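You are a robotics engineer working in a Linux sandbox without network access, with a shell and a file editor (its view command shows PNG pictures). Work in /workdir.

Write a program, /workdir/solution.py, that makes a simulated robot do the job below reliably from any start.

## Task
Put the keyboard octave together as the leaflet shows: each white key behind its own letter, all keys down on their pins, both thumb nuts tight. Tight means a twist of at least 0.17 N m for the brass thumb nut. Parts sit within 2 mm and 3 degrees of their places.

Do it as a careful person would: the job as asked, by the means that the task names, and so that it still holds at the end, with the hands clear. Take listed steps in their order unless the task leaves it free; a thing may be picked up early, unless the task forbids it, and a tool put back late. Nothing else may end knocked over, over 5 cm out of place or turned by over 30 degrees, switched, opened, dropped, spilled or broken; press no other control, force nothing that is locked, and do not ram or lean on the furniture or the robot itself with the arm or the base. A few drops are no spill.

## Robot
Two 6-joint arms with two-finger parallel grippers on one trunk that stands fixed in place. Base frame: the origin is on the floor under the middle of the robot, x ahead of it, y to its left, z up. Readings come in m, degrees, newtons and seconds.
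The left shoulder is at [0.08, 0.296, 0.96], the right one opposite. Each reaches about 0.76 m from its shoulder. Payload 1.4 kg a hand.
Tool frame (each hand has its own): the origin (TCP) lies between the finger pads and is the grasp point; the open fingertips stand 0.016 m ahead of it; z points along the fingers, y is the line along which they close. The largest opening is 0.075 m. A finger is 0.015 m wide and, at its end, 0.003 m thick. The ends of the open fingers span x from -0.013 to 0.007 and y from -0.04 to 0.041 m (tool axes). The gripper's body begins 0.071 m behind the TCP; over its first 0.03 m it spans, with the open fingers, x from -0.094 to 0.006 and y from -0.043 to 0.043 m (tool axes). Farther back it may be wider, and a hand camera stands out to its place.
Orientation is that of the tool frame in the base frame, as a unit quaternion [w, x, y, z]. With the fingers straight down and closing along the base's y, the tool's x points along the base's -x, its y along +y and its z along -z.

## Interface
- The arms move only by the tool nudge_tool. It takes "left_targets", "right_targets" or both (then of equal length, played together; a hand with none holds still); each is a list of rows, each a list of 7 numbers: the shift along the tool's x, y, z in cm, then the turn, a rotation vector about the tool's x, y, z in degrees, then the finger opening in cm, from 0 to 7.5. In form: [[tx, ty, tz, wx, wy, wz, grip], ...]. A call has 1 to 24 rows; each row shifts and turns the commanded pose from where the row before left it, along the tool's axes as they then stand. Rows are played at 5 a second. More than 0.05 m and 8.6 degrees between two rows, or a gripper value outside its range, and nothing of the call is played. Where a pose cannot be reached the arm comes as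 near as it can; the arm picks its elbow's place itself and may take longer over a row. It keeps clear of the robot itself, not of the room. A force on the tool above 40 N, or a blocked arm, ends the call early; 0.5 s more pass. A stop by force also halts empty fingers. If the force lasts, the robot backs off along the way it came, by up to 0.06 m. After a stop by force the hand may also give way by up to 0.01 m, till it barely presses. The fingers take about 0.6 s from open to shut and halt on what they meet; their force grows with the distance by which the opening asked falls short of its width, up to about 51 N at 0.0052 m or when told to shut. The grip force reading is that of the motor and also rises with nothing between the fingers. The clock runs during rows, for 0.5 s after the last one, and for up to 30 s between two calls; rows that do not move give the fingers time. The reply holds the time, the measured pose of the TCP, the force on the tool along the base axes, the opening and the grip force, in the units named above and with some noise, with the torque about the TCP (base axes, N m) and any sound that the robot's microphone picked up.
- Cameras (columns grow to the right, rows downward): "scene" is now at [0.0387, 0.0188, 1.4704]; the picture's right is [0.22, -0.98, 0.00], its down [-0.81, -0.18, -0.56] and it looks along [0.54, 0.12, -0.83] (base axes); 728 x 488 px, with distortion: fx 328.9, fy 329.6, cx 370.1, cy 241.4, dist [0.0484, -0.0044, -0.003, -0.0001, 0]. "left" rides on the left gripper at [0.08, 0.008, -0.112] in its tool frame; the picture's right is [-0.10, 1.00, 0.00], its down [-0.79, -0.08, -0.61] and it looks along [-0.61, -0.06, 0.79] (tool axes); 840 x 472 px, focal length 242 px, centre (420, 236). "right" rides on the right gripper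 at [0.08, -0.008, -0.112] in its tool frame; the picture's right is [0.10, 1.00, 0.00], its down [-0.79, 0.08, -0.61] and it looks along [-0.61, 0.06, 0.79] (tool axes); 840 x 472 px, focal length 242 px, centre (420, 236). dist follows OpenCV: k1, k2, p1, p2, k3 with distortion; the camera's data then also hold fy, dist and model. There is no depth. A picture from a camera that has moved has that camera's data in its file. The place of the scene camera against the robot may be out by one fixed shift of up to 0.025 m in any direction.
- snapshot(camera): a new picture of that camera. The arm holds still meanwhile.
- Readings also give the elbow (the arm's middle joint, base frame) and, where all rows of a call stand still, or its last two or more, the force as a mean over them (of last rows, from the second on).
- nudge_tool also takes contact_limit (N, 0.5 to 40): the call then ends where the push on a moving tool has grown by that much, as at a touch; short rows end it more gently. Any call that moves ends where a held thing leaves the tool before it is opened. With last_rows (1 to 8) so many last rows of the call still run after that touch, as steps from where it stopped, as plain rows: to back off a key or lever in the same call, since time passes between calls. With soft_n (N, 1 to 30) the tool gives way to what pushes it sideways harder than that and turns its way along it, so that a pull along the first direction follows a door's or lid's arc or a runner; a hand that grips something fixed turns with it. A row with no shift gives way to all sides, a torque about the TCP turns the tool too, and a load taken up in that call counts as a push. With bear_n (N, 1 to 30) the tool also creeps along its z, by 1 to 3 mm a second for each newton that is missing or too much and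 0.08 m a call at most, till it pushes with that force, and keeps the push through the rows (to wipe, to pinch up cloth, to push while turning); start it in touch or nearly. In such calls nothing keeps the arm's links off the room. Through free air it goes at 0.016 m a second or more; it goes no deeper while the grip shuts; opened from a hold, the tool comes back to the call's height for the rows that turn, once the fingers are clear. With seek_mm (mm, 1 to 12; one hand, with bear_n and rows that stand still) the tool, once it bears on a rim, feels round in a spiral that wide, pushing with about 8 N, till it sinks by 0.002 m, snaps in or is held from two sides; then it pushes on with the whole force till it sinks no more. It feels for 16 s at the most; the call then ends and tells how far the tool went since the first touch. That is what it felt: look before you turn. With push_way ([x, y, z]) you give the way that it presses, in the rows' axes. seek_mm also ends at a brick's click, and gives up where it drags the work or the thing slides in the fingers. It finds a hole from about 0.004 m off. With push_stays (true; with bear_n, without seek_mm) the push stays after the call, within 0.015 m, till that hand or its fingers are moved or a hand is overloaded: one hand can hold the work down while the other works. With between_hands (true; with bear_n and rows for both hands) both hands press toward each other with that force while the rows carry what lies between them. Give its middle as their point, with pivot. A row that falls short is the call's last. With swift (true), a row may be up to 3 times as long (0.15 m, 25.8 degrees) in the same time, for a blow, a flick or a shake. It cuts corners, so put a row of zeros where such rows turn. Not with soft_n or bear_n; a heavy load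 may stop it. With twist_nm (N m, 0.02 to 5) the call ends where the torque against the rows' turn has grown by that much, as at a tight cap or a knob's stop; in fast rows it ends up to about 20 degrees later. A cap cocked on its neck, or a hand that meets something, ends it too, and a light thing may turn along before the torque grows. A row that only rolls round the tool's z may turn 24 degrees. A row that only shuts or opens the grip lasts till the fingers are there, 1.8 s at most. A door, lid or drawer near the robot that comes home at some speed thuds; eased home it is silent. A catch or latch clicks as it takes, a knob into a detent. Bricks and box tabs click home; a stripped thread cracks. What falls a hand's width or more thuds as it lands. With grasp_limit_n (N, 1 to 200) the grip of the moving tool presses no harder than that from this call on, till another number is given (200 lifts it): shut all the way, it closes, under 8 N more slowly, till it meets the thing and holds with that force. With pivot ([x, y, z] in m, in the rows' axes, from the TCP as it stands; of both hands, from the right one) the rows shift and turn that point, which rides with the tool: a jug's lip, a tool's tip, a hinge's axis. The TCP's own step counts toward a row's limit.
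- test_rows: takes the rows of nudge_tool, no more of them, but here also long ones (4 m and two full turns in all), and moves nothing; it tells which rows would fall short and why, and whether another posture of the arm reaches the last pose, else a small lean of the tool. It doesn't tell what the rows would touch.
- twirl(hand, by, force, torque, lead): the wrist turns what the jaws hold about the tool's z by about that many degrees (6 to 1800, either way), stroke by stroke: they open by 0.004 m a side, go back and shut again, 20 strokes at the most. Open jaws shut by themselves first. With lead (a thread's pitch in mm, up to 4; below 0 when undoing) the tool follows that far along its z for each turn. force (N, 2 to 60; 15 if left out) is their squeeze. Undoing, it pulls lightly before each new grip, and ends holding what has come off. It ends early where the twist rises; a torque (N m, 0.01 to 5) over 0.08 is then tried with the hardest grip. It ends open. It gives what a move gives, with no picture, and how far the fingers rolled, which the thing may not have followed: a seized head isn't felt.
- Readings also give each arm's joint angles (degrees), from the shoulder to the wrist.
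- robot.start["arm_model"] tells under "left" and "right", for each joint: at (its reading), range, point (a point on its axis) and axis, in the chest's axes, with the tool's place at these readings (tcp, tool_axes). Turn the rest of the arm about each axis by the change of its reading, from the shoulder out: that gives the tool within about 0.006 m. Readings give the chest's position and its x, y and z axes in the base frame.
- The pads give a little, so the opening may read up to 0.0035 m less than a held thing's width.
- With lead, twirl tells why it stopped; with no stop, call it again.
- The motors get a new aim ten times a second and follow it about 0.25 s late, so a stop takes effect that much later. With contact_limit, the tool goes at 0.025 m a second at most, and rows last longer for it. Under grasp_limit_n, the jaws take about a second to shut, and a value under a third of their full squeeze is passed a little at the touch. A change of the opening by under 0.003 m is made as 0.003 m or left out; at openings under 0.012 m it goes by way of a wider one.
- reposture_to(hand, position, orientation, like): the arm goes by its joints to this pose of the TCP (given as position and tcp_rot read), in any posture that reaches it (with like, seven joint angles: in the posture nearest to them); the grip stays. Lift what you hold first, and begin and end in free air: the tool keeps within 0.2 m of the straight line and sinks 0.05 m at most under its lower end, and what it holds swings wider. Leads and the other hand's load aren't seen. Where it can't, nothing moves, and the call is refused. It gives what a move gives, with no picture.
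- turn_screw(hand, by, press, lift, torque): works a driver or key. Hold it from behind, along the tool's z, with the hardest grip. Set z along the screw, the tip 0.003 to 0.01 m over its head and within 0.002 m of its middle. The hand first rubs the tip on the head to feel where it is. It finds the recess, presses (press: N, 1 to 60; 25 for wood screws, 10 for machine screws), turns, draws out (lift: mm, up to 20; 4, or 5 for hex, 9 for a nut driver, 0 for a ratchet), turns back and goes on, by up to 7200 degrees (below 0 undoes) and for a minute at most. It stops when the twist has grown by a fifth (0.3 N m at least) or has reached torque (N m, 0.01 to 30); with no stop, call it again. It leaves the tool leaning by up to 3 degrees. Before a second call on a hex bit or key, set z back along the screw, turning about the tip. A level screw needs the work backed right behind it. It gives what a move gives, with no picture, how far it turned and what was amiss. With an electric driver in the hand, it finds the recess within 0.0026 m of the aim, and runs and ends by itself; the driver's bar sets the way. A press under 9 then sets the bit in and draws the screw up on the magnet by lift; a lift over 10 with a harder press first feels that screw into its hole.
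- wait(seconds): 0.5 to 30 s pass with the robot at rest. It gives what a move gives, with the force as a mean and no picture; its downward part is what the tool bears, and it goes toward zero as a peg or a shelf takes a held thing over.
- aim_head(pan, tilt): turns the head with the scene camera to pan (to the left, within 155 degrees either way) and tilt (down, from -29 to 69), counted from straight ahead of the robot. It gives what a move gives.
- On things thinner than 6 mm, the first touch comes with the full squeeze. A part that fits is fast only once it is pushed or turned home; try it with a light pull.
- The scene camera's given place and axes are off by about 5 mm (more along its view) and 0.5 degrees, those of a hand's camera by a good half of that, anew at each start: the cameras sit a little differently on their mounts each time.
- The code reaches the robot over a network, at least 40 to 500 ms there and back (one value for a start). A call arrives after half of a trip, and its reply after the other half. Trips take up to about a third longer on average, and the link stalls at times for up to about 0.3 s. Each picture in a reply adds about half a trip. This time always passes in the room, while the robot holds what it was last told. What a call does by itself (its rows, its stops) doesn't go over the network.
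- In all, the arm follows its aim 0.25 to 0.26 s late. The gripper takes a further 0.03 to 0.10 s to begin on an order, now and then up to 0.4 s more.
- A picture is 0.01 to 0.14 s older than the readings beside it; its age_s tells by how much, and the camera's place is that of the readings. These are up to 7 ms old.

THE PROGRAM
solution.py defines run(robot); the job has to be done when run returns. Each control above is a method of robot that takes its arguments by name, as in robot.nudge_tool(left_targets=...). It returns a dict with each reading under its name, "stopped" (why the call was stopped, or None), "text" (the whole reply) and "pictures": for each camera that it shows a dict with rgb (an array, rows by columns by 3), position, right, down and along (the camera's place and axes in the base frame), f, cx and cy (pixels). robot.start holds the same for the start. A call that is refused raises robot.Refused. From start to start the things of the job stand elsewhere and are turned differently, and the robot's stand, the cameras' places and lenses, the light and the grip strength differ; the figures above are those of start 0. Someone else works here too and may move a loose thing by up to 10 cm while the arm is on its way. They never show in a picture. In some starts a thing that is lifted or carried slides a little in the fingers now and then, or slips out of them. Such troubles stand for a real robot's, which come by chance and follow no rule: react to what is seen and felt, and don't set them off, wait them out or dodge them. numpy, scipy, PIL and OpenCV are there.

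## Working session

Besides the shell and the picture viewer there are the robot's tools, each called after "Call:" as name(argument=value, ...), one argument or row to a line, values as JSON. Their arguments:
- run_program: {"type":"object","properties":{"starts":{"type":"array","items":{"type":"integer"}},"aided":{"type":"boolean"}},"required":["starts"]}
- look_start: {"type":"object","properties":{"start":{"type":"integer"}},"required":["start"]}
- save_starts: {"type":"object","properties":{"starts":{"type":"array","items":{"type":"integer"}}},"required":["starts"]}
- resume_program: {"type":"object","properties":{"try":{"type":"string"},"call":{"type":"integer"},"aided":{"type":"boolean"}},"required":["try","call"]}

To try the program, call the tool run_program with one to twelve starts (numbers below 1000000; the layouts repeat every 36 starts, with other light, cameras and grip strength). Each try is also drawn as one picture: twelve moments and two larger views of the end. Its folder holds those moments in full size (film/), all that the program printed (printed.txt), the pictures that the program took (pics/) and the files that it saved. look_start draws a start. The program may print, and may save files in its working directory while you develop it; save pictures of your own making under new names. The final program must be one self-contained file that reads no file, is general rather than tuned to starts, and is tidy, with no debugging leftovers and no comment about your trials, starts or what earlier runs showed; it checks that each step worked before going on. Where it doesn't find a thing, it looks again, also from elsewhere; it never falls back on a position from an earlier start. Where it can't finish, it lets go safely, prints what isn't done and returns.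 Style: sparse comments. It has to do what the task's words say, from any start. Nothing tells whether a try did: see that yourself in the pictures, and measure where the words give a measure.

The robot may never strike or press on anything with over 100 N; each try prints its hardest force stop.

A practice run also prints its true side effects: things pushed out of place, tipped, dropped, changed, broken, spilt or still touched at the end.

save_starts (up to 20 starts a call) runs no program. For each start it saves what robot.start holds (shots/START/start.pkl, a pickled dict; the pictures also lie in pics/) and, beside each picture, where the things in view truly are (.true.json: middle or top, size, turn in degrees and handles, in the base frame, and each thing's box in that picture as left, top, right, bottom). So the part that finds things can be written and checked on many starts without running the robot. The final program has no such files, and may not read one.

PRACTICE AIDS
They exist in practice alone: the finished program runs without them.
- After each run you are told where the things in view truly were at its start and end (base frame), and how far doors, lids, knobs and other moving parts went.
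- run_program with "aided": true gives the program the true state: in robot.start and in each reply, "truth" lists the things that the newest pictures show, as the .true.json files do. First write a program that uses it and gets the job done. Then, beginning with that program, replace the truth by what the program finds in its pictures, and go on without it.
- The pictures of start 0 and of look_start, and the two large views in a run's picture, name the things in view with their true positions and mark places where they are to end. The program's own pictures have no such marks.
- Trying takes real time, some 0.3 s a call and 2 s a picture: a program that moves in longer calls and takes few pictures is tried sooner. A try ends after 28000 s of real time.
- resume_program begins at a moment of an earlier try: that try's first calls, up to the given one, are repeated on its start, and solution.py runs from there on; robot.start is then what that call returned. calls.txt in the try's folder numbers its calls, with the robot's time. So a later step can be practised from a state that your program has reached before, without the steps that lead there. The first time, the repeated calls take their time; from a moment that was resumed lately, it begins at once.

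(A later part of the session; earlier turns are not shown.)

```bash
cd /workdir && wc -l src/*.py dev/main.py && cat src/a_geo.py src/b_shapes.py
```

```text
   172 src/a_geo.py
   125 src/b_shapes.py
   266 src/c_vis.py
    92 src/d_kin.py
   232 src/e_arm.py
   110 src/f_see.py
   249 src/g_plan.py
   226 src/h_map.py
   485 src/j_job.py
   116 dev/main.py
  2073 total
"""Assembles the keyboard octave. Lengths are in mm and poses are 4 x 4 matrices unless a name says otherwise."""
import cv2
import numpy as np
from scipy.optimize import linear_sum_assignment
from scipy.spatial import ConvexHull, cKDTree
from scipy.spatial.transform import Rotation

TABLE = 740.0
EYE = np.eye(4)
UP = np.array([0.0, 0.0, 1.0])


class Trouble(Exception):
    """A step did not work."""


# ---------------------------------------------------------------- geometry

def rot(vector):
    return cv2.Rodrigues(np.asarray(vector, float))[0]


def rotvec(matrix):
    return Rotation.from_matrix(matrix).as_rotvec()


def pose(place=(0, 0, 0), axes=None):
    out = np.eye(4)
    out[:3, 3] = place
    if axes is not None:
        out[:3, :3] = axes
    return out


def shift(x=0.0, y=0.0, z=0.0):
    return pose((x, y, z))


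def turn(x=0.0, y=0.0, z=0.0):
    return pose(axes=rot(np.radians([x, y, z])))


def inv(t):
    return np.linalg.inv(t)


def about(point, t):
    return shift(*point) @ t @ shift(*np.negative(point))


def apply(t, points):
    return np.asarray(points, float) @ t[:3, :3].T + t[:3, 3]


def twist(t):
    return np.r_[t[:3, 3], rotvec(t[:3, :3])]


def untwist(v):
    return pose(v[:3], rot(v[3:]))


def unit(v):
    return v / np.maximum(np.linalg.norm(v, axis=-1, keepdims=True), 1e-9)


def heading(t):
    return np.degrees(np.arctan2(t[1, 0], t[0, 0]))


def wrap(angle):
    return (angle + 180.0) % 360.0 - 180.0


def angle_of(t):
    return np.degrees(np.linalg.norm(rotvec(t[:3, :3])))


def spread(mm, degrees):
    return np.r_[np.ones(3) * mm, np.radians(np.ones(3) * degrees)]


class Shape:
    """Convex solids that hide things, and the edges that show in a picture."""

    def __init__(self, step=2.5):
        self.step = step
        self.solids, self.corners, self.rods = [], [], []
        self.points, self.tangents, self.lines = np.zeros((0, 3)), np.zeros((0, 3)), np.zeros(0, int)

    def add_edge(self, points, tangents):
        number = self.lines[-1] + 1 if len(self.lines) else 0
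        self.points = np.vstack([self.points, points])
        self.tangents = np.vstack([self.tangents, np.broadcast_to(tangents, points.shape)])
        self.lines = np.r_[self.lines, np.full(len(points), number)]

    def drop(self, unwanted):
        self.points, self.tangents, self.lines = self.points[~unwanted], self.tangents[~unwanted], self.lines[~unwanted]

    def line(self, a, b):
        a, b = np.array(a, float), np.array(b, float)
        count = max(1, int(np.linalg.norm(b - a) / self.step + 0.013))
        self.add_edge(a + np.outer((np.arange(count) + 1.0) / (count + 1), b - a), unit(b - a))

    def loop(self, corners):
        for a, b in zip(corners, np.roll(corners, -1, axis=0)):
            self.line(a, b)

    def ring(self, x, y, z, radius, count=16):
        a = np.arange(count) * 2 * np.pi / count
        self.add_edge(np.c_[x + radius * np.cos(a), y + radius * np.sin(a), np.full(count, z)],
                      np.c_[-np.sin(a), np.cos(a), 0 * a])

    def solid(self, corners):
        corners = np.array(corners, float)
        planes = ConvexHull(corners).equations
        self.solids.append(planes[np.unique(planes.round(4), axis=0, return_index=True)[1]])
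        self.corners.append(corners)

    def block(self, x0, x1, y0, y1, z0, z1):
        self.solid([(x, y, z) for x in (x0, x1) for y in (y0, y1) for z in (z0, z1)])

    def outline(self, corners, z0, z1, foot=True):
        self.loop([(x, y, z1) for x, y in corners])
        if foot:
            self.loop([(x, y, z0) for x, y in corners])
            for x, y in corners:
                self.line((x, y, z0), (x, y, z1))

    def box(self, x0, x1, y0, y1, z0, z1, foot=True):
        self.block(x0, x1, y0, y1, z0, z1)
        self.outline([(x0, y0), (x1, y0), (x1, y1), (x0, y1)], z0, z1, foot)

    def rod(self, x, y, z0, z1, radius, sides=0):
        count = max(2, int((z1 - z0) / self.step + 0.013))
        self.rods += [(x, y, z0 + (z1 - z0) * (i + 0.5) / count, radius) for i in range(count)]
        if sides:
            a = np.arange(sides) * 2 * np.pi / sides
            self.solid([(x + radius * np.cos(b), y + radius * np.sin(b), z) for b in a for z in (z0, z1)])

    def join(self, other, place):
        for line in np.unique(other.lines):
            self.add_edge(apply(place, other.points[other.lines == line]), other.tangents[other.lines == line] @ place[:3, :3].T)
        for corners in other.corners:
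            self.solid(apply(place, corners))
        self.rods += [(*apply(place, rod[:3]), rod[3]) for rod in other.rods]

    def edges(self, eye):
        """Edge points, their directions and line numbers as seen from eye."""
        if not self.rods:
            return self.points, self.tangents, self.lines
        rods = np.array(self.rods)
        way = eye[:2] - rods[:, :2]
        sine = rods[:, 3:] / np.linalg.norm(way, axis=1, keepdims=True)
        way = unit(way)
        across = way[:, ::-1] * [-1, 1] * np.sqrt(np.maximum(1 - sine ** 2, 0))
        sides = [np.c_[rods[:, :2] + rods[:, 3:] * (way * sine + s * across), rods[:, 2]] for s in (1, -1)]
        number = 1000 + 2 * np.cumsum(np.r_[0, np.abs(np.diff(rods[:, [0, 1, 3]], axis=0)).sum(1) > 1e-6])
        return (np.vstack([self.points] + sides), np.vstack([self.tangents, np.tile(UP, (2 * len(rods), 1))]),
                np.r_[self.lines, number, number + 1])

    def hides(self, eye, points, margin):
        hidden = np.zeros(len(points), bool)
        rays = points - eye
        for planes in self.solids:
            height = planes[:, :3] @ eye + planes[:, 3] - margin
            rate = rays @ planes[:, :3].T
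            cut = -height / np.where(np.abs(rate) < 1e-9, 1e-9, rate)
            enter = np.where(rate <= -1e-9, cut, 0.0).max(1)
            leave = np.where(rate > -1e-9, cut, 1.0).min(1)
            hidden |= np.maximum(enter, 0.0) < np.minimum(leave, 1.0)
        return hidden


# ---------------------------------------------------------------- the parts
# x runs to the back of the keyboard and y to its left. A part's origin lies under its rear hole.

LETTERS = "CDEFGAB"
PITCH = 23.6
BOARD, FELT = 20.9, 24.9
PIN_X, PIN_TOP, GUIDE_TOP = 58.85, 48.3, 34.5
DOT_X = -106.15
STUD_X, STUD_Y, STUD_TOP = 75.2, 97.8, 66.0
DOWEL_X, DOWEL_TOP = -45.4, 38.0
WHITE_Y = [75.74, 47.2, 18.66, 4.94, -22.07, -48.73, -75.74]
BLACK_Y = [62.07, 32.33, -8.73, -35.4, -62.07]
TAILS = [12.73, 15.1, 12.73, 12.73, 12.06, 12.06, 12.73]
CHEEK_TOP = BOARD + 21.4
RAIL_TOP = CHEEK_TOP + 12.0


def head_y(i):
    return (3 - i) * PITCH - WHITE_Y[i]


def frame_shape():
    s = Shape()
    s.box(-90.2, 90.2, -114, 114, 4, BOARD)
    for x0, x1 in ((-57.25, -35.7), (-6.95, 10.5), (49.5, 80.9)):
        s.box(x0, x1, -82.1, 82.1, BOARD, FELT)
    for i in range(7):
        s.ring(-78.5, (3 - i) * PITCH, BOARD, 7.5, 20)
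    for y in WHITE_Y + BLACK_Y:
        s.rod(PIN_X, y, FELT + 2, PIN_TOP - 2.5, 1.2)
    for side in (1, -1):
        s.rod(DOWEL_X, side * STUD_Y, BOARD + 1, DOWEL_TOP - 3, 3.0, 8)
        s.rod(STUD_X, side * STUD_Y, BOARD + 1, STUD_TOP - 1.5, 3.0, 8)
    return s


def white_shape(i):
    s, t, y = Shape(), TAILS[i] / 2, head_y(i)
    s.block(-78.7, 26.25, -t, t, 0, 16)
    s.block(-124.5, -78.15, y - 11.27, y + 11.27, 0, 16)
    outline = [(26.25, -t), (26.25, t), (-78.15, t), (-78.15, y + 11.27), (-124.5, y + 11.27), (-124.5, y - 11.27),
               (-78.15, y - 11.27), (-78.15, -t)]
    s.outline([(x, v) for x, v in outline if x != -78.15 or abs(y + np.sign(v) * (11.27 - t)) > 1], 0, 16)
    s.line((-8.2, -t, 16), (-8.2, t, 16))
    s.ring(0, 0, 16, 2.05, 8)
    s.ring(DOT_X, y, 16, 7.86, 20)
    return s


def black_shape():
    s = Shape()
    s.box(-76.5, 26.25, -6.25, 6.25, 0, 16.05)
    s.drop((s.points[:, 0] < -76) & (s.points[:, 2] > 16))
    foot, top = ([(a, -5.17, z), (b, -5.17, z), (b, 5.17, z), (a, 5.17, z)] for a, b, z in ((-75.8, -3, 16), (-71.55, -7.5, 27.8)))
    s.solid(foot + top)
    s.loop(top)
    for a, b in zip(foot, top):
        s.line(a, b)
    return s


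def cheek_shape():
    s = Shape()
    s.box(-135.55, 15.1, -13.38, 13.38, 0, CHEEK_TOP - BOARD)
    for x in (0, DOWEL_X - STUD_X):
        s.ring(x, 0, CHEEK_TOP - BOARD, 3.5, 24)
    return s


def rail_shape():
    """Its origin lies under its middle, and x runs along it."""
    s = Shape()
    s.box(-111.1, 111.1, -8.88, 8.88, 0, 12)
    for x in (STUD_Y, -STUD_Y):
        s.ring(x, 0, 12, 3.67, 24)
    return s


def nut_shape():
    s = Shape()
    s.rod(0, 0, 0, 14, 11.7, 24)
    s.ring(0, 0, 14, 11.86, 28)
    s.ring(0, 0, 0, 11.86, 28)
    s.ring(0, 0, 14, 3.07, 8)
    return s


def finger_shape(side):
    """In the tool's axes, with the pad at y = 0."""
    s = Shape(2.0)
    at = lambda x, y, z: (x, side * y, z)
    s.line(at(6.2, 3.03, 15.2), at(6.3, 7.7, -11.45))
    s.line(at(6.3, 7.7, -11.45), at(6.61, 20.16, -41.94))
    s.line(at(-7.73, -0.38, 13.02), at(-45.0, 1.9, -29.15))
    s.line(at(5.08, 0.32, 17.15), at(-7.73, -0.38, 13.02))
    s.line(at(5.08, 1.92, 17.15), at(5.08, 0.12, 17.15))
    return s


def hand_shape(opening):
    s = Shape()
    for side in (1, -1):
        at = lambda x, y, z: (x, side * (opening / 2 + y), z)
        waist = [at(6.3, 1, -11.5), at(6.3, 7.7, -11.5), at(-29.5, 1, -11.5), at(-29.5, 7.7, -11.5)]
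        s.solid(waist + [at(6, 0, 17), at(6, 2.7, 17), at(-7.7, -0.3, 13), at(-7.7, 3.2, 13)])
        s.solid(waist + [at(7, 2, -62), at(7, 23, -48), at(7, 24, -62), at(-74, 3, -62), at(-74, 24, -62)])
    s.block(-94, 12, -43 - opening / 4, 43 + opening / 4, -101, -57)
    s.block(-80, -8, -34, 34, -200, -101)
    return s


def leaflet_shape():
    s = Shape(6.0)
    card = [(0, -212, 0), (0, 212, 0), (151, 212, 261), (151, -212, 261)]
    s.loop(card)
    s.solid(card + [(230, -212, 0), (230, 212, 0)])
    return s


SHAPES = {"black": black_shape(), "cheek": cheek_shape(), "rail": rail_shape(), "nut": nut_shape(),
          "frame": frame_shape(), "leaflet": leaflet_shape(), **{k: white_shape(i) for i, k in enumerate(LETTERS)}}
LIKENESS = {"cheek": [EYE, shift(DOWEL_X - STUD_X) @ turn(z=180)], "rail": [EYE, turn(z=180)],
            "nut": [turn(z=a) for a in range(0, 360, 20)]}
```

```bash
cd /workdir && cat src/c_vis.py src/d_kin.py
```

```text
# ---------------------------------------------------------------- fitting shapes to pictures

GLARE = -0.17  # pixels by which an edge seems to lie toward its dark side
ROUGHNESS = 0.3  # mm by which a shape may be out for each pixel that an edge may be out


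class Node:
    """A pose, in the world or on a parent. Where it has a spread, a fit may move it about its prior."""

    def __init__(self, local, shape=None, parent=None, sigma=None, margin=0.0, weight=1.0):
        self.local, self.shape, self.parent, self.sigma = local.copy(), shape, parent, sigma
        self.prior, self.margin, self.weight = local.copy(), margin, weight
        self.cov, self.seen, self.score = None, 0, 0.0

    @property
    def world(self):
        return self.local if self.parent is None else self.parent.world @ self.local

    def chain(self):
        return [self] + ([] if self.parent is None else self.parent.chain())


class View:
    """A picture with the node of its camera."""

    def __init__(self, picture, camera):
        self.camera, self.rgb, self.glare, self.slopes = camera, np.asarray(picture["rgb"]), GLARE, {}
        self.focal = np.array([picture["f"], picture.get("fy", picture["f"])], float)
        self.centre = np.array([picture["cx"], picture["cy"]], float) - 0.5
        self.dist = np.array(picture.get("dist", [0] * 5), float)
        self.size = np.array(self.rgb.shape[1::-1])
        self.image = cv2.GaussianBlur(self.rgb.astype(np.float32), (0, 0), 0.6)

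    def project(self, points):
        """Pixels of points that are given in the camera's axes."""
        xy = points[..., :2] / np.maximum(points[..., 2:], 1.0)
        if self.dist.any():
            k1, k2, p1, p2, k3 = self.dist
            x, y = np.clip(xy[..., 0], -2, 2), np.clip(xy[..., 1], -2, 2)
            r = x * x + y * y
            gain = 1 + r * (k1 + r * (k2 + r * k3))
            xy = np.stack([x * gain + 2 * p1 * x * y + p2 * (r + 2 * x * x),
                           y * gain + p1 * (r + 2 * y * y) + 2 * p2 * x * y], -1)
        return xy * self.focal + self.centre

    def pixels(self, points):
        return self.project(apply(inv(self.camera.world), points))

    def landing(self, points, moves):
        """Columns and rows of world points after each of these moves."""
        moves = (inv(self.camera.world) @ moves).astype(np.float32)
        points = points.astype(np.float32) @ moves[:, :3, :3].transpose(0, 2, 1) + moves[:, None, :3, 3]
        uv = np.clip(np.round(self.project(points)).astype(int), 0, self.size - 1)
        return uv[..., 0], uv[..., 1]

    def inside(self, uv, border=4):
        return ((uv >= border) & (uv <= self.size - 1 - border)).all(-1)

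    def colours(self, uv):
        flat = uv.reshape(-1, uv.shape[-2], 2).astype(np.float32) if uv.ndim > 2 else uv[None].astype(np.float32)
        out = [cv2.remap(self.image, flat[i:i + 30000], None, cv2.INTER_CUBIC, borderMode=cv2.BORDER_REPLICATE)
               for i in range(0, len(flat), 30000)]
        return np.concatenate(out).reshape(uv.shape[:-1] + (3,))

    def shows(self, points, screens):
        local = apply(inv(self.camera.world), points)
        return (local[:, 2] > 20) & self.inside(self.project(local)) & self.clear(points, screens)

    def tints(self, table, screens=()):
        """Lightness, red over green and green over blue, as logarithms against the colour at these table points."""
        base = np.median(self.colours(self.pixels(table[self.shows(table, screens)])), axis=0)
        mix = np.array([[1 / 3, 1 / 3, 1 / 3], [1, -1, 0], [0, 1, -1]], np.float32)
        return np.log((np.maximum(self.image, 0) + 6) / (base + 6)) @ mix.T

    def clear(self, points, bodies, own=None):
        """Which of these world points no body hides."""
        eye, free = self.camera.world[:3, 3], np.ones(len(points), bool)
        for body in bodies:
            back = inv(body.world)
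            margin = body.margin if body.margin and body is not own else -0.08
            free[free] = ~body.shape.hides(apply(back, eye), apply(back, points[free]), margin)
        return free


class Edges:
    """The edge points of some bodies that a view shows."""

    def __init__(self, view, bodies, screens=()):
        self.view, self.bodies = view, bodies
        eye, parts = view.camera.world[:3, 3], []
        for index, body in enumerate(bodies):
            points, tangents, lines = body.shape.edges(apply(inv(body.world), eye))
            world = apply(body.world, points)
            local = apply(inv(view.camera.world), world)
            keep = (local[:, 2] > 20) & view.inside(view.project(local)) & (world[:, 2] > TABLE - 15)
            keep[keep] = view.clear(world[keep], list(bodies) + list(screens), body)
            parts.append((points[keep], tangents[keep], lines[keep] + 10000 * index, np.nonzero(keep)[0]))
        self.points, self.tangents, self.lines, self.index = (np.concatenate(p) for p in zip(*parts))
        self.owner = self.lines // 10000
        self.place()
        lines = np.unique(self.lines, return_inverse=True)[1]
        self.share = (np.bincount(lines, self.density)[lines] + 2) ** -0.5
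        self.room = np.full(len(self.uv), 99.0)
        if len(self.uv) > 1:
            i, j = cKDTree(self.uv).query_pairs(9.0, output_type="ndarray").T
            gap = self.uv[j] - self.uv[i]
            across = np.abs((gap * self.normal[i]).sum(1))
            rival = (self.lines[i] != self.lines[j]) & (np.abs((self.normal[i] * self.normal[j]).sum(1)) > 0.85)
            rival &= (across > 0.4) & ((gap ** 2).sum(1) - across ** 2 < 16)
            for side in (i, j):
                np.minimum.at(self.room, side[rival], across[rival])

    def place(self):
        self.world, tangents = np.empty_like(self.points), np.empty_like(self.points)
        for index, body in enumerate(self.bodies):
            mine = self.owner == index
            self.world[mine] = apply(body.world, self.points[mine])
            tangents[mine] = self.tangents[mine] @ body.world[:3, :3].T
        self.uv = self.view.pixels(self.world)
        along = self.view.pixels(self.world + tangents) - self.uv
        self.density = np.clip(np.linalg.norm(along, axis=1) * 0.8, 0.1, 1.0)
        self.normal = unit(along)[:, ::-1] * [-1, 1]
        self.noise = np.hypot(0.9, ROUGHNESS * self.view.focal[0] / apply(inv(self.view.camera.world), self.world)[:, 2])

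    def profiles(self, reach):
        """Colour change across each edge, at half-pixel steps and pooled with its neighbours on the line."""
        steps = np.arange(-reach - 1.0, reach + 1.01, 0.5)
        across = self.uv[:, None] + steps[:, None] * self.normal[:, None]
        along = self.normal[:, None, ::-1] * [1, -1]
        colour = sum(self.view.colours(across + s * along) for s in (-1.0, 0.0, 1.0)) / 3
        slope = (colour[:, 2:] - colour[:, :-2]) * (160 / (colour[:, 1:-1].mean(2, keepdims=True) + 60)) ** 0.5
        linked = ((np.diff(self.lines) == 0) & (np.diff(self.index) == 1))[:, None, None]
        pooled, count = slope.copy(), np.ones((len(slope), 1, 1))
        pooled[1:] += 0.6 * linked * slope[:-1]
        pooled[:-1] += 0.6 * linked * slope[1:]
        count[1:] += 0.6 * linked
        count[:-1] += 0.6 * linked
        self.light = (pooled / count).mean(2)
        return steps[1:-1], np.linalg.norm(pooled / count, axis=2)

    def search(self, reach):
        """Finds the picture's edge near each point."""
        if not len(self.uv):
            self.target, self.trust, self.polarity, self.strength = self.uv, np.zeros(0), np.zeros(0), np.zeros(0)
            return
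        steps, slope = self.profiles(reach)
        peak = (slope[:, 1:-1] >= slope[:, :-2]) & (slope[:, 1:-1] > slope[:, 2:])
        width = np.minimum(0.7 * reach, np.maximum(0.45 * self.room, 0.35 * reach))[:, None]
        merit = peak * np.sqrt(slope[:, 1:-1]) * np.exp(-0.5 * (steps[1:-1] / width) ** 2)
        best, rows = merit.argmax(1) + 1, np.arange(len(slope))
        before, top, after = (slope[rows, best + k] for k in (-1, 0, 1))
        offset = steps[best] + 0.25 * np.clip((before - after) / np.minimum(before - 2 * top + after, -1e-6), -1, 1)
        self.strength = top * (merit.max(1) > 0)
        self.polarity = np.clip(self.light[rows, best] / 25, -1, 1)
        self.target = self.uv + offset[:, None] * self.normal
        self.trust = self.strength ** 2 / (self.strength ** 2 + 64) * self.density
        self.trust *= np.clip((self.room - 1.5) / 2.5, 0.05, 1) * np.array([b.weight for b in self.bodies])[self.owner]

    def misses(self):
        return ((self.target - self.uv) * self.normal).sum(1) - self.view.glare * self.polarity

    def jacobian(self, free):
        gradient = np.stack([((self.view.pixels(self.world + 0.1 * e) - self.uv) * self.normal).sum(1) * 10
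                             for e in np.eye(3)], 1)
        out = np.zeros((len(self.uv), 6 * len(free)))
        for k, node in enumerate(free):
            sign = np.array([node in b.chain() for b in self.bodies], float)[self.owner]
            sign -= node in self.view.camera.chain()
            if sign.any():
                t = node.world
                g = gradient @ t[:3, :3]
                out[:, 6 * k:6 * k + 6] = sign[:, None] * np.c_[g, np.cross(apply(inv(t), self.world), g)]
        return out


def fit(scenes, reaches=(5, 3, 2, 1.5)):
    """Moves the free nodes till the edges match. Scenes are (view, bodies, screens)."""
    free = []
    for view, bodies, _ in scenes:
        for node in view.camera.chain() + [n for b in bodies for n in b.chain()]:
            if node.sigma is not None and node not in free:
                free.append(node)
    views = [scene[0] for scene in scenes]
    stiffness = np.concatenate([n.sigma for n in free] + [np.full(len(views), 0.1)]) ** -2.0
    for reach in reaches:
        sets = [Edges(*scene) for scene in scenes]
        for edges in sets:
            edges.search(reach)
        for width in (0.8 * reach, 0.5 * reach, 0.3 * reach):
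            normal = np.diag(stiffness)
            pull = -stiffness * np.concatenate([twist(inv(n.prior) @ n.local) for n in free]
                                               + [[view.glare - GLARE for view in views]])
            for edges, own in zip(sets, np.eye(len(sets))):
                miss, jac = edges.misses(), np.c_[edges.jacobian(free), np.outer(edges.polarity, own)]
                weight = edges.trust / edges.noise ** 2 / (1 + (miss / width / edges.noise) ** 2) ** 2
                normal = normal + jac.T @ (jac * weight[:, None])
                pull = pull + jac.T @ (weight * miss)
            steps = np.linalg.solve(normal, pull)
            for node, step in zip(free, steps[:-len(views)].reshape(-1, 6)):
                node.local = node.local @ untwist(step)
            for edges, step in zip(sets, steps[-len(views):]):
                edges.view.glare += step
                edges.place()
    cov = np.linalg.inv(normal)
    for k, node in enumerate(free):
        node.cov = cov[6 * k:6 * k + 6, 6 * k:6 * k + 6]
    for body in {b for edges in sets for b in edges.bodies}:
        body.seen, body.score = 0.0, np.zeros(2)
    for edges in sets:
        count = edges.density * np.clip((edges.room - 1.5) / 2.5, 0.05, 1)
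        match = (np.abs(edges.misses()) < 0.9 * edges.noise) * np.clip((edges.strength - 2) / 5, 0, 1)
        for index, body in enumerate(edges.bodies):
            mine = edges.owner == index
            body.seen += count[mine].sum()
            body.score += np.array([match[mine], np.ones(mine.sum())]) @ (count * edges.share)[mine]
    for body in {b for edges in sets for b in edges.bodies}:
        body.score = body.score[0] / max(body.score[1], 0.3)
    return sets


def slope_maps(view, blur):
    """Edge strength of the picture for eight directions."""
    if blur in view.slopes:
        return view.slopes[blur]
    image = cv2.GaussianBlur(np.sqrt(view.image + 8), (0, 0), 0.6)
    gx, gy = cv2.Sobel(image, -1, 1, 0) / 8, cv2.Sobel(image, -1, 0, 1) / 8
    xx, xy, yy = (gx * gx).sum(2), (gx * gy).sum(2), (gy * gy).sum(2)
    maps = []
    for a in np.arange(8) * np.pi / 8:
        power = np.cos(a) ** 2 * xx + 2 * np.cos(a) * np.sin(a) * xy + np.sin(a) ** 2 * yy
        share = power / (xx + yy + 1e-6)
        maps.append(cv2.GaussianBlur((power / (power + 0.12) * share ** 2).astype(np.float32), (0, 0), blur))
    view.slopes = {blur: np.stack(maps)}
    return view.slopes[blur]


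def merits(maps, edges, moves):
    """How well the edge points would lie on the picture's edges after each of these moves in the world."""
    weight = edges.density * edges.share * np.clip((edges.room - 1.0) / 2.5, 0.2, 1)
    way = np.round(np.arctan2(edges.normal[:, 1], edges.normal[:, 0]) / (np.pi / 8)).astype(int) % 8
    u, v = edges.view.landing(edges.world, moves)
    return maps[way, v, u] @ weight / max(weight.sum(), 1e-6)


def moves_about(centre, steps):
    """Moves in the world, from rows of shifts (mm) and turns (degrees) in the axes of the pose centre."""
    moves = np.tile(EYE, (len(steps), 1, 1))
    moves[:, :3, 3], moves[:, :3, :3] = steps[:, :3], Rotation.from_rotvec(steps[:, 3:], degrees=True).as_matrix()
    return centre @ moves @ inv(centre)


def grid(*spans):
    """All combinations of (reach, step) along six axes."""
    axes = [np.arange(-(reach // step), reach // step + 1) * step if reach else [0.0] for reach, step in spans]
    return np.stack(np.meshgrid(*axes), -1).reshape(-1, 6)


def peaks(steps, values, gap, count):
    """The best rows of steps that differ by gap somewhere."""
    out, values = [], values.copy()
    while len(out) < count and values.max() > -np.inf:
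        out.append(values.argmax())
        values[(np.abs(steps - steps[out[-1]]) < gap).all(1)] = -np.inf
    return out


# ---------------------------------------------------------------- arms

JOINTS = [0, 1, 3, 4, 5, 6]
STRETCHED = 18.0


def grip_axes(yaw=0.0, tilt=0.0):
    """Fingers down, leaning forward by tilt, with the camera behind them."""
    return turn(z=yaw) @ turn(y=180.0 - tilt)


def read_pose(position, quaternion):
    return pose(np.array(position) * 1000, Rotation.from_quat(np.roll(quaternion, -1)).as_matrix())


def camera_pose(picture):
    axes = Rotation.from_matrix(np.array([picture["right"], picture["down"], picture["along"]]).T)
    return pose(np.array(picture["position"]) * 1000, axes.as_matrix())


class Chain:
    """The kinematics of one arm. Joint angles are in degrees."""

    def __init__(self, model, chest):
        self.at, self.range = np.array(model["at"])[JOINTS], np.array(model["range"])[JOINTS]
        self.points = apply(chest, np.array(model["point"])[JOINTS] * 1000)
        self.axes = unit(np.array(model["axis"], float)[JOINTS]) @ chest[:3, :3].T
        self.tool = chest @ pose(np.array(model["tcp"]) * 1000,
                                 Rotation.from_matrix(np.array(model["tool_axes"]).T).as_matrix())
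        self.points[4] += self.axes[4] * ((self.points[5] - self.points[4]) @ self.axes[4])

    def links(self, q):
        """The tool's pose, with the point and the axis of each joint."""
        t, points, axes = np.eye(4), np.empty((6, 3)), np.empty((6, 3))
        for i, angle in enumerate(np.radians(q - self.at)):
            points[i], axes[i] = t[:3, :3] @ self.points[i] + t[:3, 3], t[:3, :3] @ self.axes[i]
            r = rot(self.axes[i] * angle)
            t = t @ pose(self.points[i] - r @ self.points[i], r)
        return t @ self.tool, points, axes

    def forward(self, q):
        return self.links(q)[0]

    def rates(self, q, point=None):
        """Shift of a point on the tool and turn of the tool, both per degree of each joint."""
        t, points, axes = self.links(q)
        arms = (t[:3, 3] if point is None else point) - points
        return np.vstack([np.cross(axes, arms).T, axes.T]) * np.pi / 180

    def guess(self, goals):
        """Joint angles for many poses in closed form, with the elbow up. They are nan out of reach."""
        home, base = self.points, self.points[0]
        way = (goals @ np.r_[apply(inv(self.tool), home[4]), 1])[:, :3] - base
        radial, home_radial = unit(way * [1, 1, 0]), unit((home[4] - base) * [1, 1, 0])
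        flat = lambda v, r: (v * r).sum(-1) + 1j * v[..., 2]
        about = lambda i, angles: Rotation.from_rotvec(np.outer(np.nan_to_num(angles), self.axes[i])).as_matrix()
        upper, fore = flat(home[2] - home[1], home_radial), flat(home[3] - home[2], home_radial)
        pitch = np.exp(1j * np.angle(flat(goals[:, :3, 2], radial) / flat(self.tool[:3, 2], home_radial)))
        span = flat(way, radial) - flat(home[1] - base, home_radial) - flat(home[4] - home[3], home_radial) * pitch
        cosine = (abs(span) ** 2 + abs(upper) ** 2 - abs(fore) ** 2) / (2 * abs(span) * abs(upper))
        lifted = span / abs(span) * abs(upper) * np.exp(1j * np.arccos(np.clip(cosine, -1, 1)))
        q = np.zeros((len(goals), 6))
        q[:, 0] = np.arctan2(np.cross(home_radial, radial) @ self.axes[0], radial @ home_radial)
        q[:, 1:4] = -np.diff(np.angle([1 + 0 * span, lifted / upper, (span - lifted) / fore, pitch]), axis=0).T
        left = (about(0, q[:, 0]) @ about(1, q[:, 1:4].sum(1))).transpose(0, 2, 1) @ goals[:, :3, :3]
        for i, column in ((4, 2), (5, 0)):
            have, want = np.cross(self.axes[i], self.tool[:3, column]), np.cross(self.axes[i], left[:, :, column])
            q[:, i] = np.arctan2(np.cross(have, want) @ self.axes[i], want @ have)
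            left = about(i, -q[:, i]) @ left
        q = np.degrees(q) + self.at
        q[:, 3::2] = wrap(q[:, 3::2])
        return np.where(np.abs(cosine[:, None]) < 1, q, np.nan)

    def solve(self, goal, start=None):
        """Joint angles for a pose, or None."""
        q = self.guess(goal[None])[0] if start is None else np.array(start, float)
        for _ in range(0 if np.isnan(q[0]) else 25):
            t = self.forward(q)
            miss = np.r_[goal[:3, 3] - t[:3, 3], cv2.Rodrigues(goal[:3, :3] @ t[:3, :3].T)[0][:, 0] * 200]
            if np.abs(miss).max() < 0.005:
                return q
            jac = self.rates(q) * np.array([1, 1, 1, 200, 200, 200])[:, None]
            step = np.linalg.solve(jac.T @ jac + 1e-3 * np.eye(6), jac.T @ miss)
            q = q + step * min(1.0, 20 / np.abs(step).max())
        return None

    def slack(self, q):
        """Degrees that are left to the nearest end of a joint's range, or to the stretched elbow."""
        return np.nan_to_num(np.minimum(np.minimum(q - self.range[:, 0], self.range[:, 1] - q).min(-1),
                                        (q[..., 2] - STRETCHED) / 1.5), nan=-1.0)
```

```bash
cd /workdir && cat src/e_arm.py src/f_see.py
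```

```text
MOUNTS = {"left": (79.79, 7.67, -110.8, -28.44, -31.38, 91.77), "right": (80.11, -7.82, -110.6, -30.57, -27.71, 81.12)}
FRICTION = np.array([0.4, 1.5, 1.0, 1.1, 0.85, 0.75])  # degrees by which a moving joint trails its aim
SHAKE = np.array([0.13, 0.05, 0.05, 0.05, 0.05, 0.05])  # degrees by which a small step may be out
CHOICES = [np.nonzero([n >> i & 1 for i in range(6)])[0] for n in range(1, 64)]


class Stopped(Trouble):
    """The robot ended a move early."""


def between(a, b, share):
    return a @ untwist(twist(inv(a) @ b) * share)


def paces(a, b, pace, ease):
    """Shares of the way between two poses, one for each row."""
    step = inv(a) @ b
    count = int(max(np.linalg.norm(step[:3, 3]), 4.5 * angle_of(step)) / pace) + 1
    return np.r_[np.arange(1.0, count), count - np.array([0.45, 0.12, 0.0] if ease else [0.0])] / count


class Arm:
    """One arm with the model of its errors. Its poses are true ones, in the world that the cameras see."""

    def __init__(self, robot, name):
        start = robot.start
        self.robot, self.name = robot, name
        chest = pose(np.array(start["chest position"]) * 1000, np.array(start["chest axes"]).T)
        self.chain = Chain(start["arm_model"][name], chest)
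        self.mount = untwist(np.r_[MOUNTS[name][:3], np.radians(MOUNTS[name][3:])])
        self.offsets, self.base, self.fix = np.zeros(6), EYE, EYE
        self.read(start)
        self.aim, self.grip, self.load = self.q.copy(), 75.0, np.zeros(6)
        self.lags = np.c_[np.zeros(6), FRICTION, np.zeros(6)]
        self.doubt = np.array([np.diag([0.5, 0.3, 0.3 * (0 < i < 4)]) ** 2 for i in range(6)])
        self.stick = np.full((6, 2), 0.25)

    def read(self, reply):
        name = self.name
        q = np.array(reply[name + "_joint angles"])[JOINTS]
        read = read_pose(reply[name + "_position"], reply[name + "_tcp_rot"])
        tool, points, _ = self.chain.links(q)
        weights = np.r_[np.full(3, 1 / 0.05), np.full(3, 1 / np.radians(0.05))]
        miss = np.r_[read[:3, 3] - tool[:3, 3], rotvec(read[:3, :3] @ tool[:3, :3].T)] * weights
        jac = self.chain.rates(q) * weights[:, None]
        self.q = q + np.linalg.solve(jac.T @ jac + np.eye(6) / 0.035 ** 2, jac.T @ miss)
        self.opening, self.reply = reply[name + "_opening"] * 1000, reply
        self.force, self.moment = np.array(reply[name + "_force"]), np.array(reply[name + "_moment"])

    def model(self, q):
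        return self.fix @ self.base @ self.chain.forward(q + self.offsets)

    @property
    def pose(self):
        return self.model(self.q)

    def joints(self, goal, slack=4.0):
        """The joint readings at which the tool has this pose, or None if it is out of easy reach."""
        q = self.chain.solve(inv(self.fix @ self.base) @ goal)
        if q is None:
            return None
        return q - self.offsets if self.chain.slack(q - self.offsets) > slack else None

    def slack(self, goals):
        return self.chain.slack(self.chain.guess(inv(self.fix @ self.base) @ goals) - self.offsets)

    def rates(self, point):
        back = self.fix @ self.base
        rates = self.chain.rates(self.q + self.offsets, apply(inv(back), point))
        return np.vstack([back[:3, :3] @ rates[:3], back[:3, :3] @ rates[3:]])

    def features(self, q, way):
        reach = np.linalg.norm((self.chain.forward(q)[:3, 3] - self.chain.points[0])[:2])
        return np.c_[np.ones(6), way * np.ones(6), np.full(6, (reach - 400) / 100)]

    def lead(self, q, way=0.0):
        """The aim that brings the joints to q against gravity and friction, coming this way."""
        return q + self.load + (self.lags * self.features(q, way)).sum(1)

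    def call(self, control, **arguments):
        reply = getattr(self.robot, control)(**arguments)
        self.read(reply)
        return reply

    def rows(self, start, end):
        step = twist(inv(self.chain.forward(start)) @ self.chain.forward(end))
        count = int(max(np.linalg.norm(step[:3]) / 49, np.degrees(np.linalg.norm(step[3:])) / 8.5)) + 1
        if count == 1:
            return [[*step[:3] / 10, *np.degrees(step[3:]), self.grip / 10]]
        stops = np.linspace(start, end, count + 1)
        return [row for a, b in zip(stops, stops[1:]) for row in self.rows(a, b)]

    def play(self, aims, **options):
        rows = np.array([row for a, b in zip([self.aim, *aims], aims) for row in self.rows(a, b)])
        for part in np.array_split(rows, (len(rows) + 23) // 24):
            reply = self.call("nudge_tool", **{self.name + "_targets": part.tolist()}, **options)
            if reply["stopped"] or "out of reach" in reply["text"]:
                self.resume()
                raise Stopped(f"the {self.name} arm stopped ({reply['stopped'] or 'out of reach'})")
        self.aim = aims[-1]

    def resume(self):
        """Makes the aim known again after the robot has changed it."""
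        self.load = np.zeros(6)
        self.aim = self.lead(self.q)
        t = self.chain.forward(self.aim)
        self.call("reposture_to", hand=self.name, position=(t[:3, 3] / 1000).tolist(),
                  orientation=np.roll(Rotation.from_matrix(t[:3, :3]).as_quat(), 1).tolist(),
                  like=self.reply[self.name + "_joint angles"])

    def squeeze(self, opening, force=None):
        self.grip = float(np.clip(opening, 0, 75))
        self.play([self.aim] * 3, **({} if force is None else {"grasp_limit_n": force}))

    def follow(self, path, learn=True, **options):
        """Leads the joints through these readings, and learns how far they trail."""
        way, last, aims = np.zeros(6), self.q, []
        for q in path:
            way, last = np.clip(way + (q - last) / 0.3, -1, 1), q
            aims.append(self.lead(q, way))
        self.play(aims + aims[-1:] + [self.lead(last)], **options)
        for i, x in enumerate(self.features(last, way)):
            if learn and abs(way[i]) == 1:
                gain = self.doubt[i] @ x / (x @ self.doubt[i] @ x + 0.3 ** 2)
                self.lags[i] += gain * np.clip(last[i] - self.q[i], -1.5, 1.5)
                self.doubt[i] += np.diag([0.06, 0.02, 0.0]) ** 2 - np.outer(gain, x @ self.doubt[i])

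    def path(self, goals, pace):
        out, here = [], self.pose
        for goal in goals:
            out += [self.joints(between(here, goal, share), 1.0) for share in paces(here, goal, pace, goal is goals[-1])]
            here = goal
        if any(q is None for q in out):
            raise Trouble(f"the {self.name} arm can't reach along its way")
        return out

    def move(self, *goals, pace=30.0, **options):
        """Goes through these poses along straight lines."""
        self.follow(self.path(goals, pace), **options)

    def swing(self, *stops, pace=34.0):
        """Goes through these joint readings, easing into each."""
        path = [self.q]
        for q in stops:
            first = path[-1]
            path += [first + (q - first) * share for share in paces(self.model(first), self.model(q), pace, True)]
        self.follow(path[1:])

    def haul(self, goal, pace=8.0):
        """Goes to a pose against a load, and then lets the joints go slack."""
        path = self.path([goal], pace)
        for q in path + path[-1:]:
            self.follow([q], learn=False)
            self.load = np.clip(self.load + 0.6 * (q - self.q), -9, 9)
        self.relax()

    def relax(self):
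        self.load = np.zeros(6)
        self.play([self.lead(self.q)] * 2)

    def arc(self, point):
        """How a point of the tool moves for each degree of the shoulder."""
        return self.rates(apply(self.pose, point))[:3, 1]

    def dip(self, point, floor):
        """Brings a point of the tool to a height with the shoulder alone, so that it keeps to a known arc."""
        q = self.q.copy()
        for _ in range(3):
            q[1] += (floor - apply(self.pose, point)[2]) / self.arc(point)[2]
            self.follow(np.linspace(self.q, q, 5)[1:], learn=False)
            if apply(self.pose, point)[2] < floor + 1.0:
                return True
        return False

    def lower(self, goal, point, spare=1.0, push=9.0):
        """Goes down to a pose, and aims deeper by up to push while a point of the tool stays above it."""
        extra = 0.0
        while True:
            self.move(shift(z=-extra) @ goal, pace=5.0, learn=False)
            short = (apply(self.pose, point) - apply(goal, point))[2]
            if short < spare or extra >= push:
                return short < spare
            extra = min(extra + max(short, 2.0), push)

    def step(self, change):
        """Moves joints by small angles, with a short pulse of their aims that breaks the friction."""
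        way, before = np.sign(change), self.q
        side = (np.arange(6), (way > 0).astype(int))
        pulse = self.lead(before, way) + way * (self.stick[side] + np.minimum(np.abs(change) / 0.55, 1.0 + np.abs(change)))
        self.play([self.lead(before)] * int(np.abs(self.lead(before) - self.aim).max() > 0.3) + [pulse, self.lead(before + change)])
        moved = (self.q - before) * way
        short = np.where(moved < 0.03, np.minimum(np.abs(change), 0.2) + 0.1, np.abs(change) - moved)
        self.stick[side] = np.clip(self.stick[side] + np.abs(way) * np.clip(short, -0.35, 0.35), -0.6, 1.3)

    def miss(self, goal, point, scale, glide=False):
        """How far a point of the tool is from its goal in units of scale, and what the joints do about it.

        With glide, the level part is what will be left after a dip."""
        here, weights = self.pose, np.diag(1 / np.r_[scale[:3], np.radians(scale[3:])])
        miss = np.r_[apply(goal, point) - apply(here, point), rotvec(goal[:3, :3] @ here[:3, :3].T)]
        rates = self.rates(apply(here, point))
        if glide:
            weights[:2, 2] = -np.diag(weights)[:2] * rates[:2, 1] / rates[2, 1]
        return weights @ miss, weights @ rates

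    def correct(self, miss, jac):
        """One step against a miss, with those joints that promise the least error."""
        noise, options = (jac ** 2).sum(0), []
        for chosen in CHOICES:
            part, change = jac[:, chosen], np.zeros(6)
            change[chosen] = np.linalg.solve(part.T @ part + np.diag(noise[chosen]) * 0.02, part.T @ miss)
            cost = ((miss - jac @ change) ** 2).sum() + noise[chosen] @ (SHAKE[chosen] ** 2 + (0.15 * change[chosen]) ** 2)
            options.append((cost, change))
        change = min(options, key=lambda option: option[0])[1]
        self.step(change * min(1.0, 1.5 / np.abs(change).max()))

    def settle(self, goal, point, scale, glide=False, tries=12):
        """Steps till a point of the tool is within scale (mm and degrees, world axes) of its goal."""
        for _ in range(tries):
            miss, jac = self.miss(goal, point, scale, glide)
            if np.abs(miss).max() < 1:
                break
            self.correct(miss, jac)
        self.stick = 0.25 + 0.8 * (self.stick - 0.25)

    def look(self, sigma=(2.0, 0.4)):
        """A picture of the hand camera, the node of the tool and the node of the hand that hides things."""
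        tool = Node(self.pose, sigma=spread(*sigma))
        picture = self.robot.snapshot(camera=self.name)["pictures"][self.name]
        return View(picture, Node(self.mount, parent=tool)), tool, Node(EYE, hand_shape(self.opening), tool, margin=1.5)


# ---------------------------------------------------------------- finding things with the hand cameras

def plane(x0, x1, y0, y1, z, step):
    x, y = np.meshgrid(np.arange(x0, x1 + 0.01, step), np.arange(y0, y1 + 0.01, step))
    return np.c_[x.ravel(), y.ravel(), np.full(x.size, z)]


def feltness(tints):
    return np.clip((tints[..., 1] - tints[..., 2] - 0.25) / 0.3, 0, 1)


FELT_SPOTS = np.vstack([plane(x, x, -75, 75, FELT, 15) for x in (-52, -41, -2, 6, 55, 65, 76)])
BARE_SPOTS = np.vstack([plane(x, x, -90, 90, BOARD, 15) for x in (-64, -28, -16, 20, 40, 90)]
                       + [plane(-50, 80, y, y, BOARD, 10) for y in (-90, 90)])


def find_hand(view, tool, frame, screens, sigma):
    """Places the tool's node by the bare frame, from a guess that may be out by several sigma (mm, degrees)."""
    random, centre = np.random.default_rng(0), pose(tool.world[:3, 3])
    felt = feltness(view.tints(apply(frame.world, plane(-200, 100, -350, 350, 0, 15)), screens))
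    spots = [apply(frame.world, s) for s in (FELT_SPOTS, BARE_SPOTS)]
    spots = [s[view.shows(s, screens)] for s in spots]
    edges, scale = Edges(view, [frame], screens), np.repeat(sigma, 3) * [1, 1, 0.6, 1, 1, 1]
    steps = random.normal(size=(6000, 6))
    for blur, jump in ((6, 0.5), (4, 0.4), (3, 0.3), (2, 0.2), (1.5, 0.12), (1.2, 0.08), (1.0, 0)):
        moves, soft = moves_about(centre, steps * scale), cv2.GaussianBlur(felt, (0, 0), blur)
        inside, outside = (soft[view.landing(s, moves)[::-1]].mean(1) for s in spots)
        value = inside - outside - 0.004 * (steps ** 2).sum(1)
        if blur < 3:
            value += merits(slope_maps(view, blur), edges, moves)
        if jump:
            best = steps[np.argsort(-value)[:100]]
            steps = np.repeat(best, 20, 0) + random.multivariate_normal(
                np.zeros(6), 0.3 * np.cov(best.T) + np.eye(6) * (jump / 3) ** 2, 2000)
    found = []
    for i in peaks(steps, value, 0.3, 4):
        tool.local = inv(moves[i]) @ tool.prior
        fit([(view, [frame], screens)], (5, 3, 2, 1.5))
        found.append((frame.score, tool.local))
    frame.score, tool.local = max(found, key=lambda item: item[0])


def find(view, body, others, screens, spans, tries=3):
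    """Searches round the body's pose, as far as spans says along its axes, and fits it there."""
    start, world, screens = body.local, body.world, list(others) + list(screens)
    edges, random = Edges(view, [body], screens), np.random.default_rng(0)
    body.score = body.seen = 0.0
    if len(edges.uv) < 12:
        return
    centre = world @ shift(*np.vstack(body.shape.corners).mean(0) * [1, 1, 0])
    (reach, pitch), maps = np.array(spans, float).T, slope_maps(view, 1.2)

    def rate(steps):
        value = [merits(maps, edges, moves_about(centre, part)) for part in np.array_split(steps, len(steps) // 2000 + 1)]
        return np.concatenate(value) - 0.01 * ((steps / np.maximum(reach, 1e-6)) ** 2).sum(1)

    steps = grid(*spans)
    value = rate(steps)
    for jump in (0.4, 0.25, 0.12):
        best = steps[peaks(steps, value, 1.5 * jump * pitch + 1e-6, 40)]
        a, b, c = best[random.integers(len(best), size=(3, 700))]
        more = a + random.uniform(0, 0.5, (700, 1)) ** 2 * 2 * (b - c) + random.normal(size=(700, 6)) * pitch * jump
        steps, value = np.vstack([steps, more]), np.r_[value, rate(more)]
    found = []
    for i in peaks(steps, value, 1.6 * pitch + 1e-6, tries):
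        if value[i] < value.max() - 0.05:
            break
        body.local = body.prior = start @ inv(world) @ moves_about(centre, steps[i:i + 1])[0] @ world
        fit([(view, [body], screens)], (3, 2, 1.5))
        found.append((body.score + value[i], body.score, body.seen, body.local))
    _, body.score, body.seen, body.local = max(found, key=lambda item: item[0])


def fit_mount(arm, shots):
    """Finds how the camera sits on the hand from pictures of the fingers. Shots are (view, opening)."""
    tool = Node(shift(z=2 * TABLE))
    camera = Node(arm.mount, parent=tool, sigma=np.r_[2.0, 2.0, 3.0, np.radians([0.4] * 3)])
    scenes, cameras = [], [view.camera for view, _ in shots]
    for view, opening in shots:
        view.camera = camera
        scenes.append((view, [Node(shift(y=side * opening / 2), finger_shape(side), tool) for side in (1, -1)], []))
    steps = grid((5, 1), (5, 1), (8, 1), (0, 0), (0, 0), (0, 0))
    moves = moves_about(tool.world, steps)
    value = sum(merits(slope_maps(scene[0], 1.0), Edges(*scene), moves) for scene in scenes)
    camera.local = shift(*-steps[value.argmax(), :3]) @ camera.local
    fit(scenes, (3, 2, 1.5))
    arm.mount = camera.local
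    for (view, _), own in zip(shots, cameras):
        view.camera, own.local = own, arm.mount


def fit_arm(arm, sights):
    """Sets the arm's errors from joint readings and the tool nodes that go with them. It tells how many agree."""
    scale = np.r_[np.full(6, 3.0), 18, 18, 10, np.radians([0.5, 0.5, 0.7])]
    middle, arm.fix = shift(450, 0, 800), EYE
    weights = [np.linalg.inv(np.linalg.cholesky(4 * tool.cov + np.diag(spread(0.7, 0.2) ** 2))) for _, tool in sights]

    def misses(x):
        arm.offsets, arm.base = x[:6] * scale[:6], middle @ untwist(x[6:] * scale[6:]) @ inv(middle)
        return np.concatenate([w @ twist(inv(arm.model(q)) @ tool.local) for w, (q, tool) in zip(weights, sights)])

    x = np.zeros(12)
    for k in range(7):
        miss = misses(x)
        jac = np.stack([(misses(x + 0.01 * e) - miss) * 100 for e in np.eye(12)], 1)
        weight = np.repeat(1 / (1 + (miss.reshape(-1, 6) ** 2).sum(1) / 12 * (k > 1)), 6)
        x -= np.linalg.solve(jac.T @ (jac * weight[:, None]) + np.eye(12), jac.T @ (weight * miss) + x)
    return (np.abs(misses(x)).reshape(-1, 6).max(1) < 4).sum()
```

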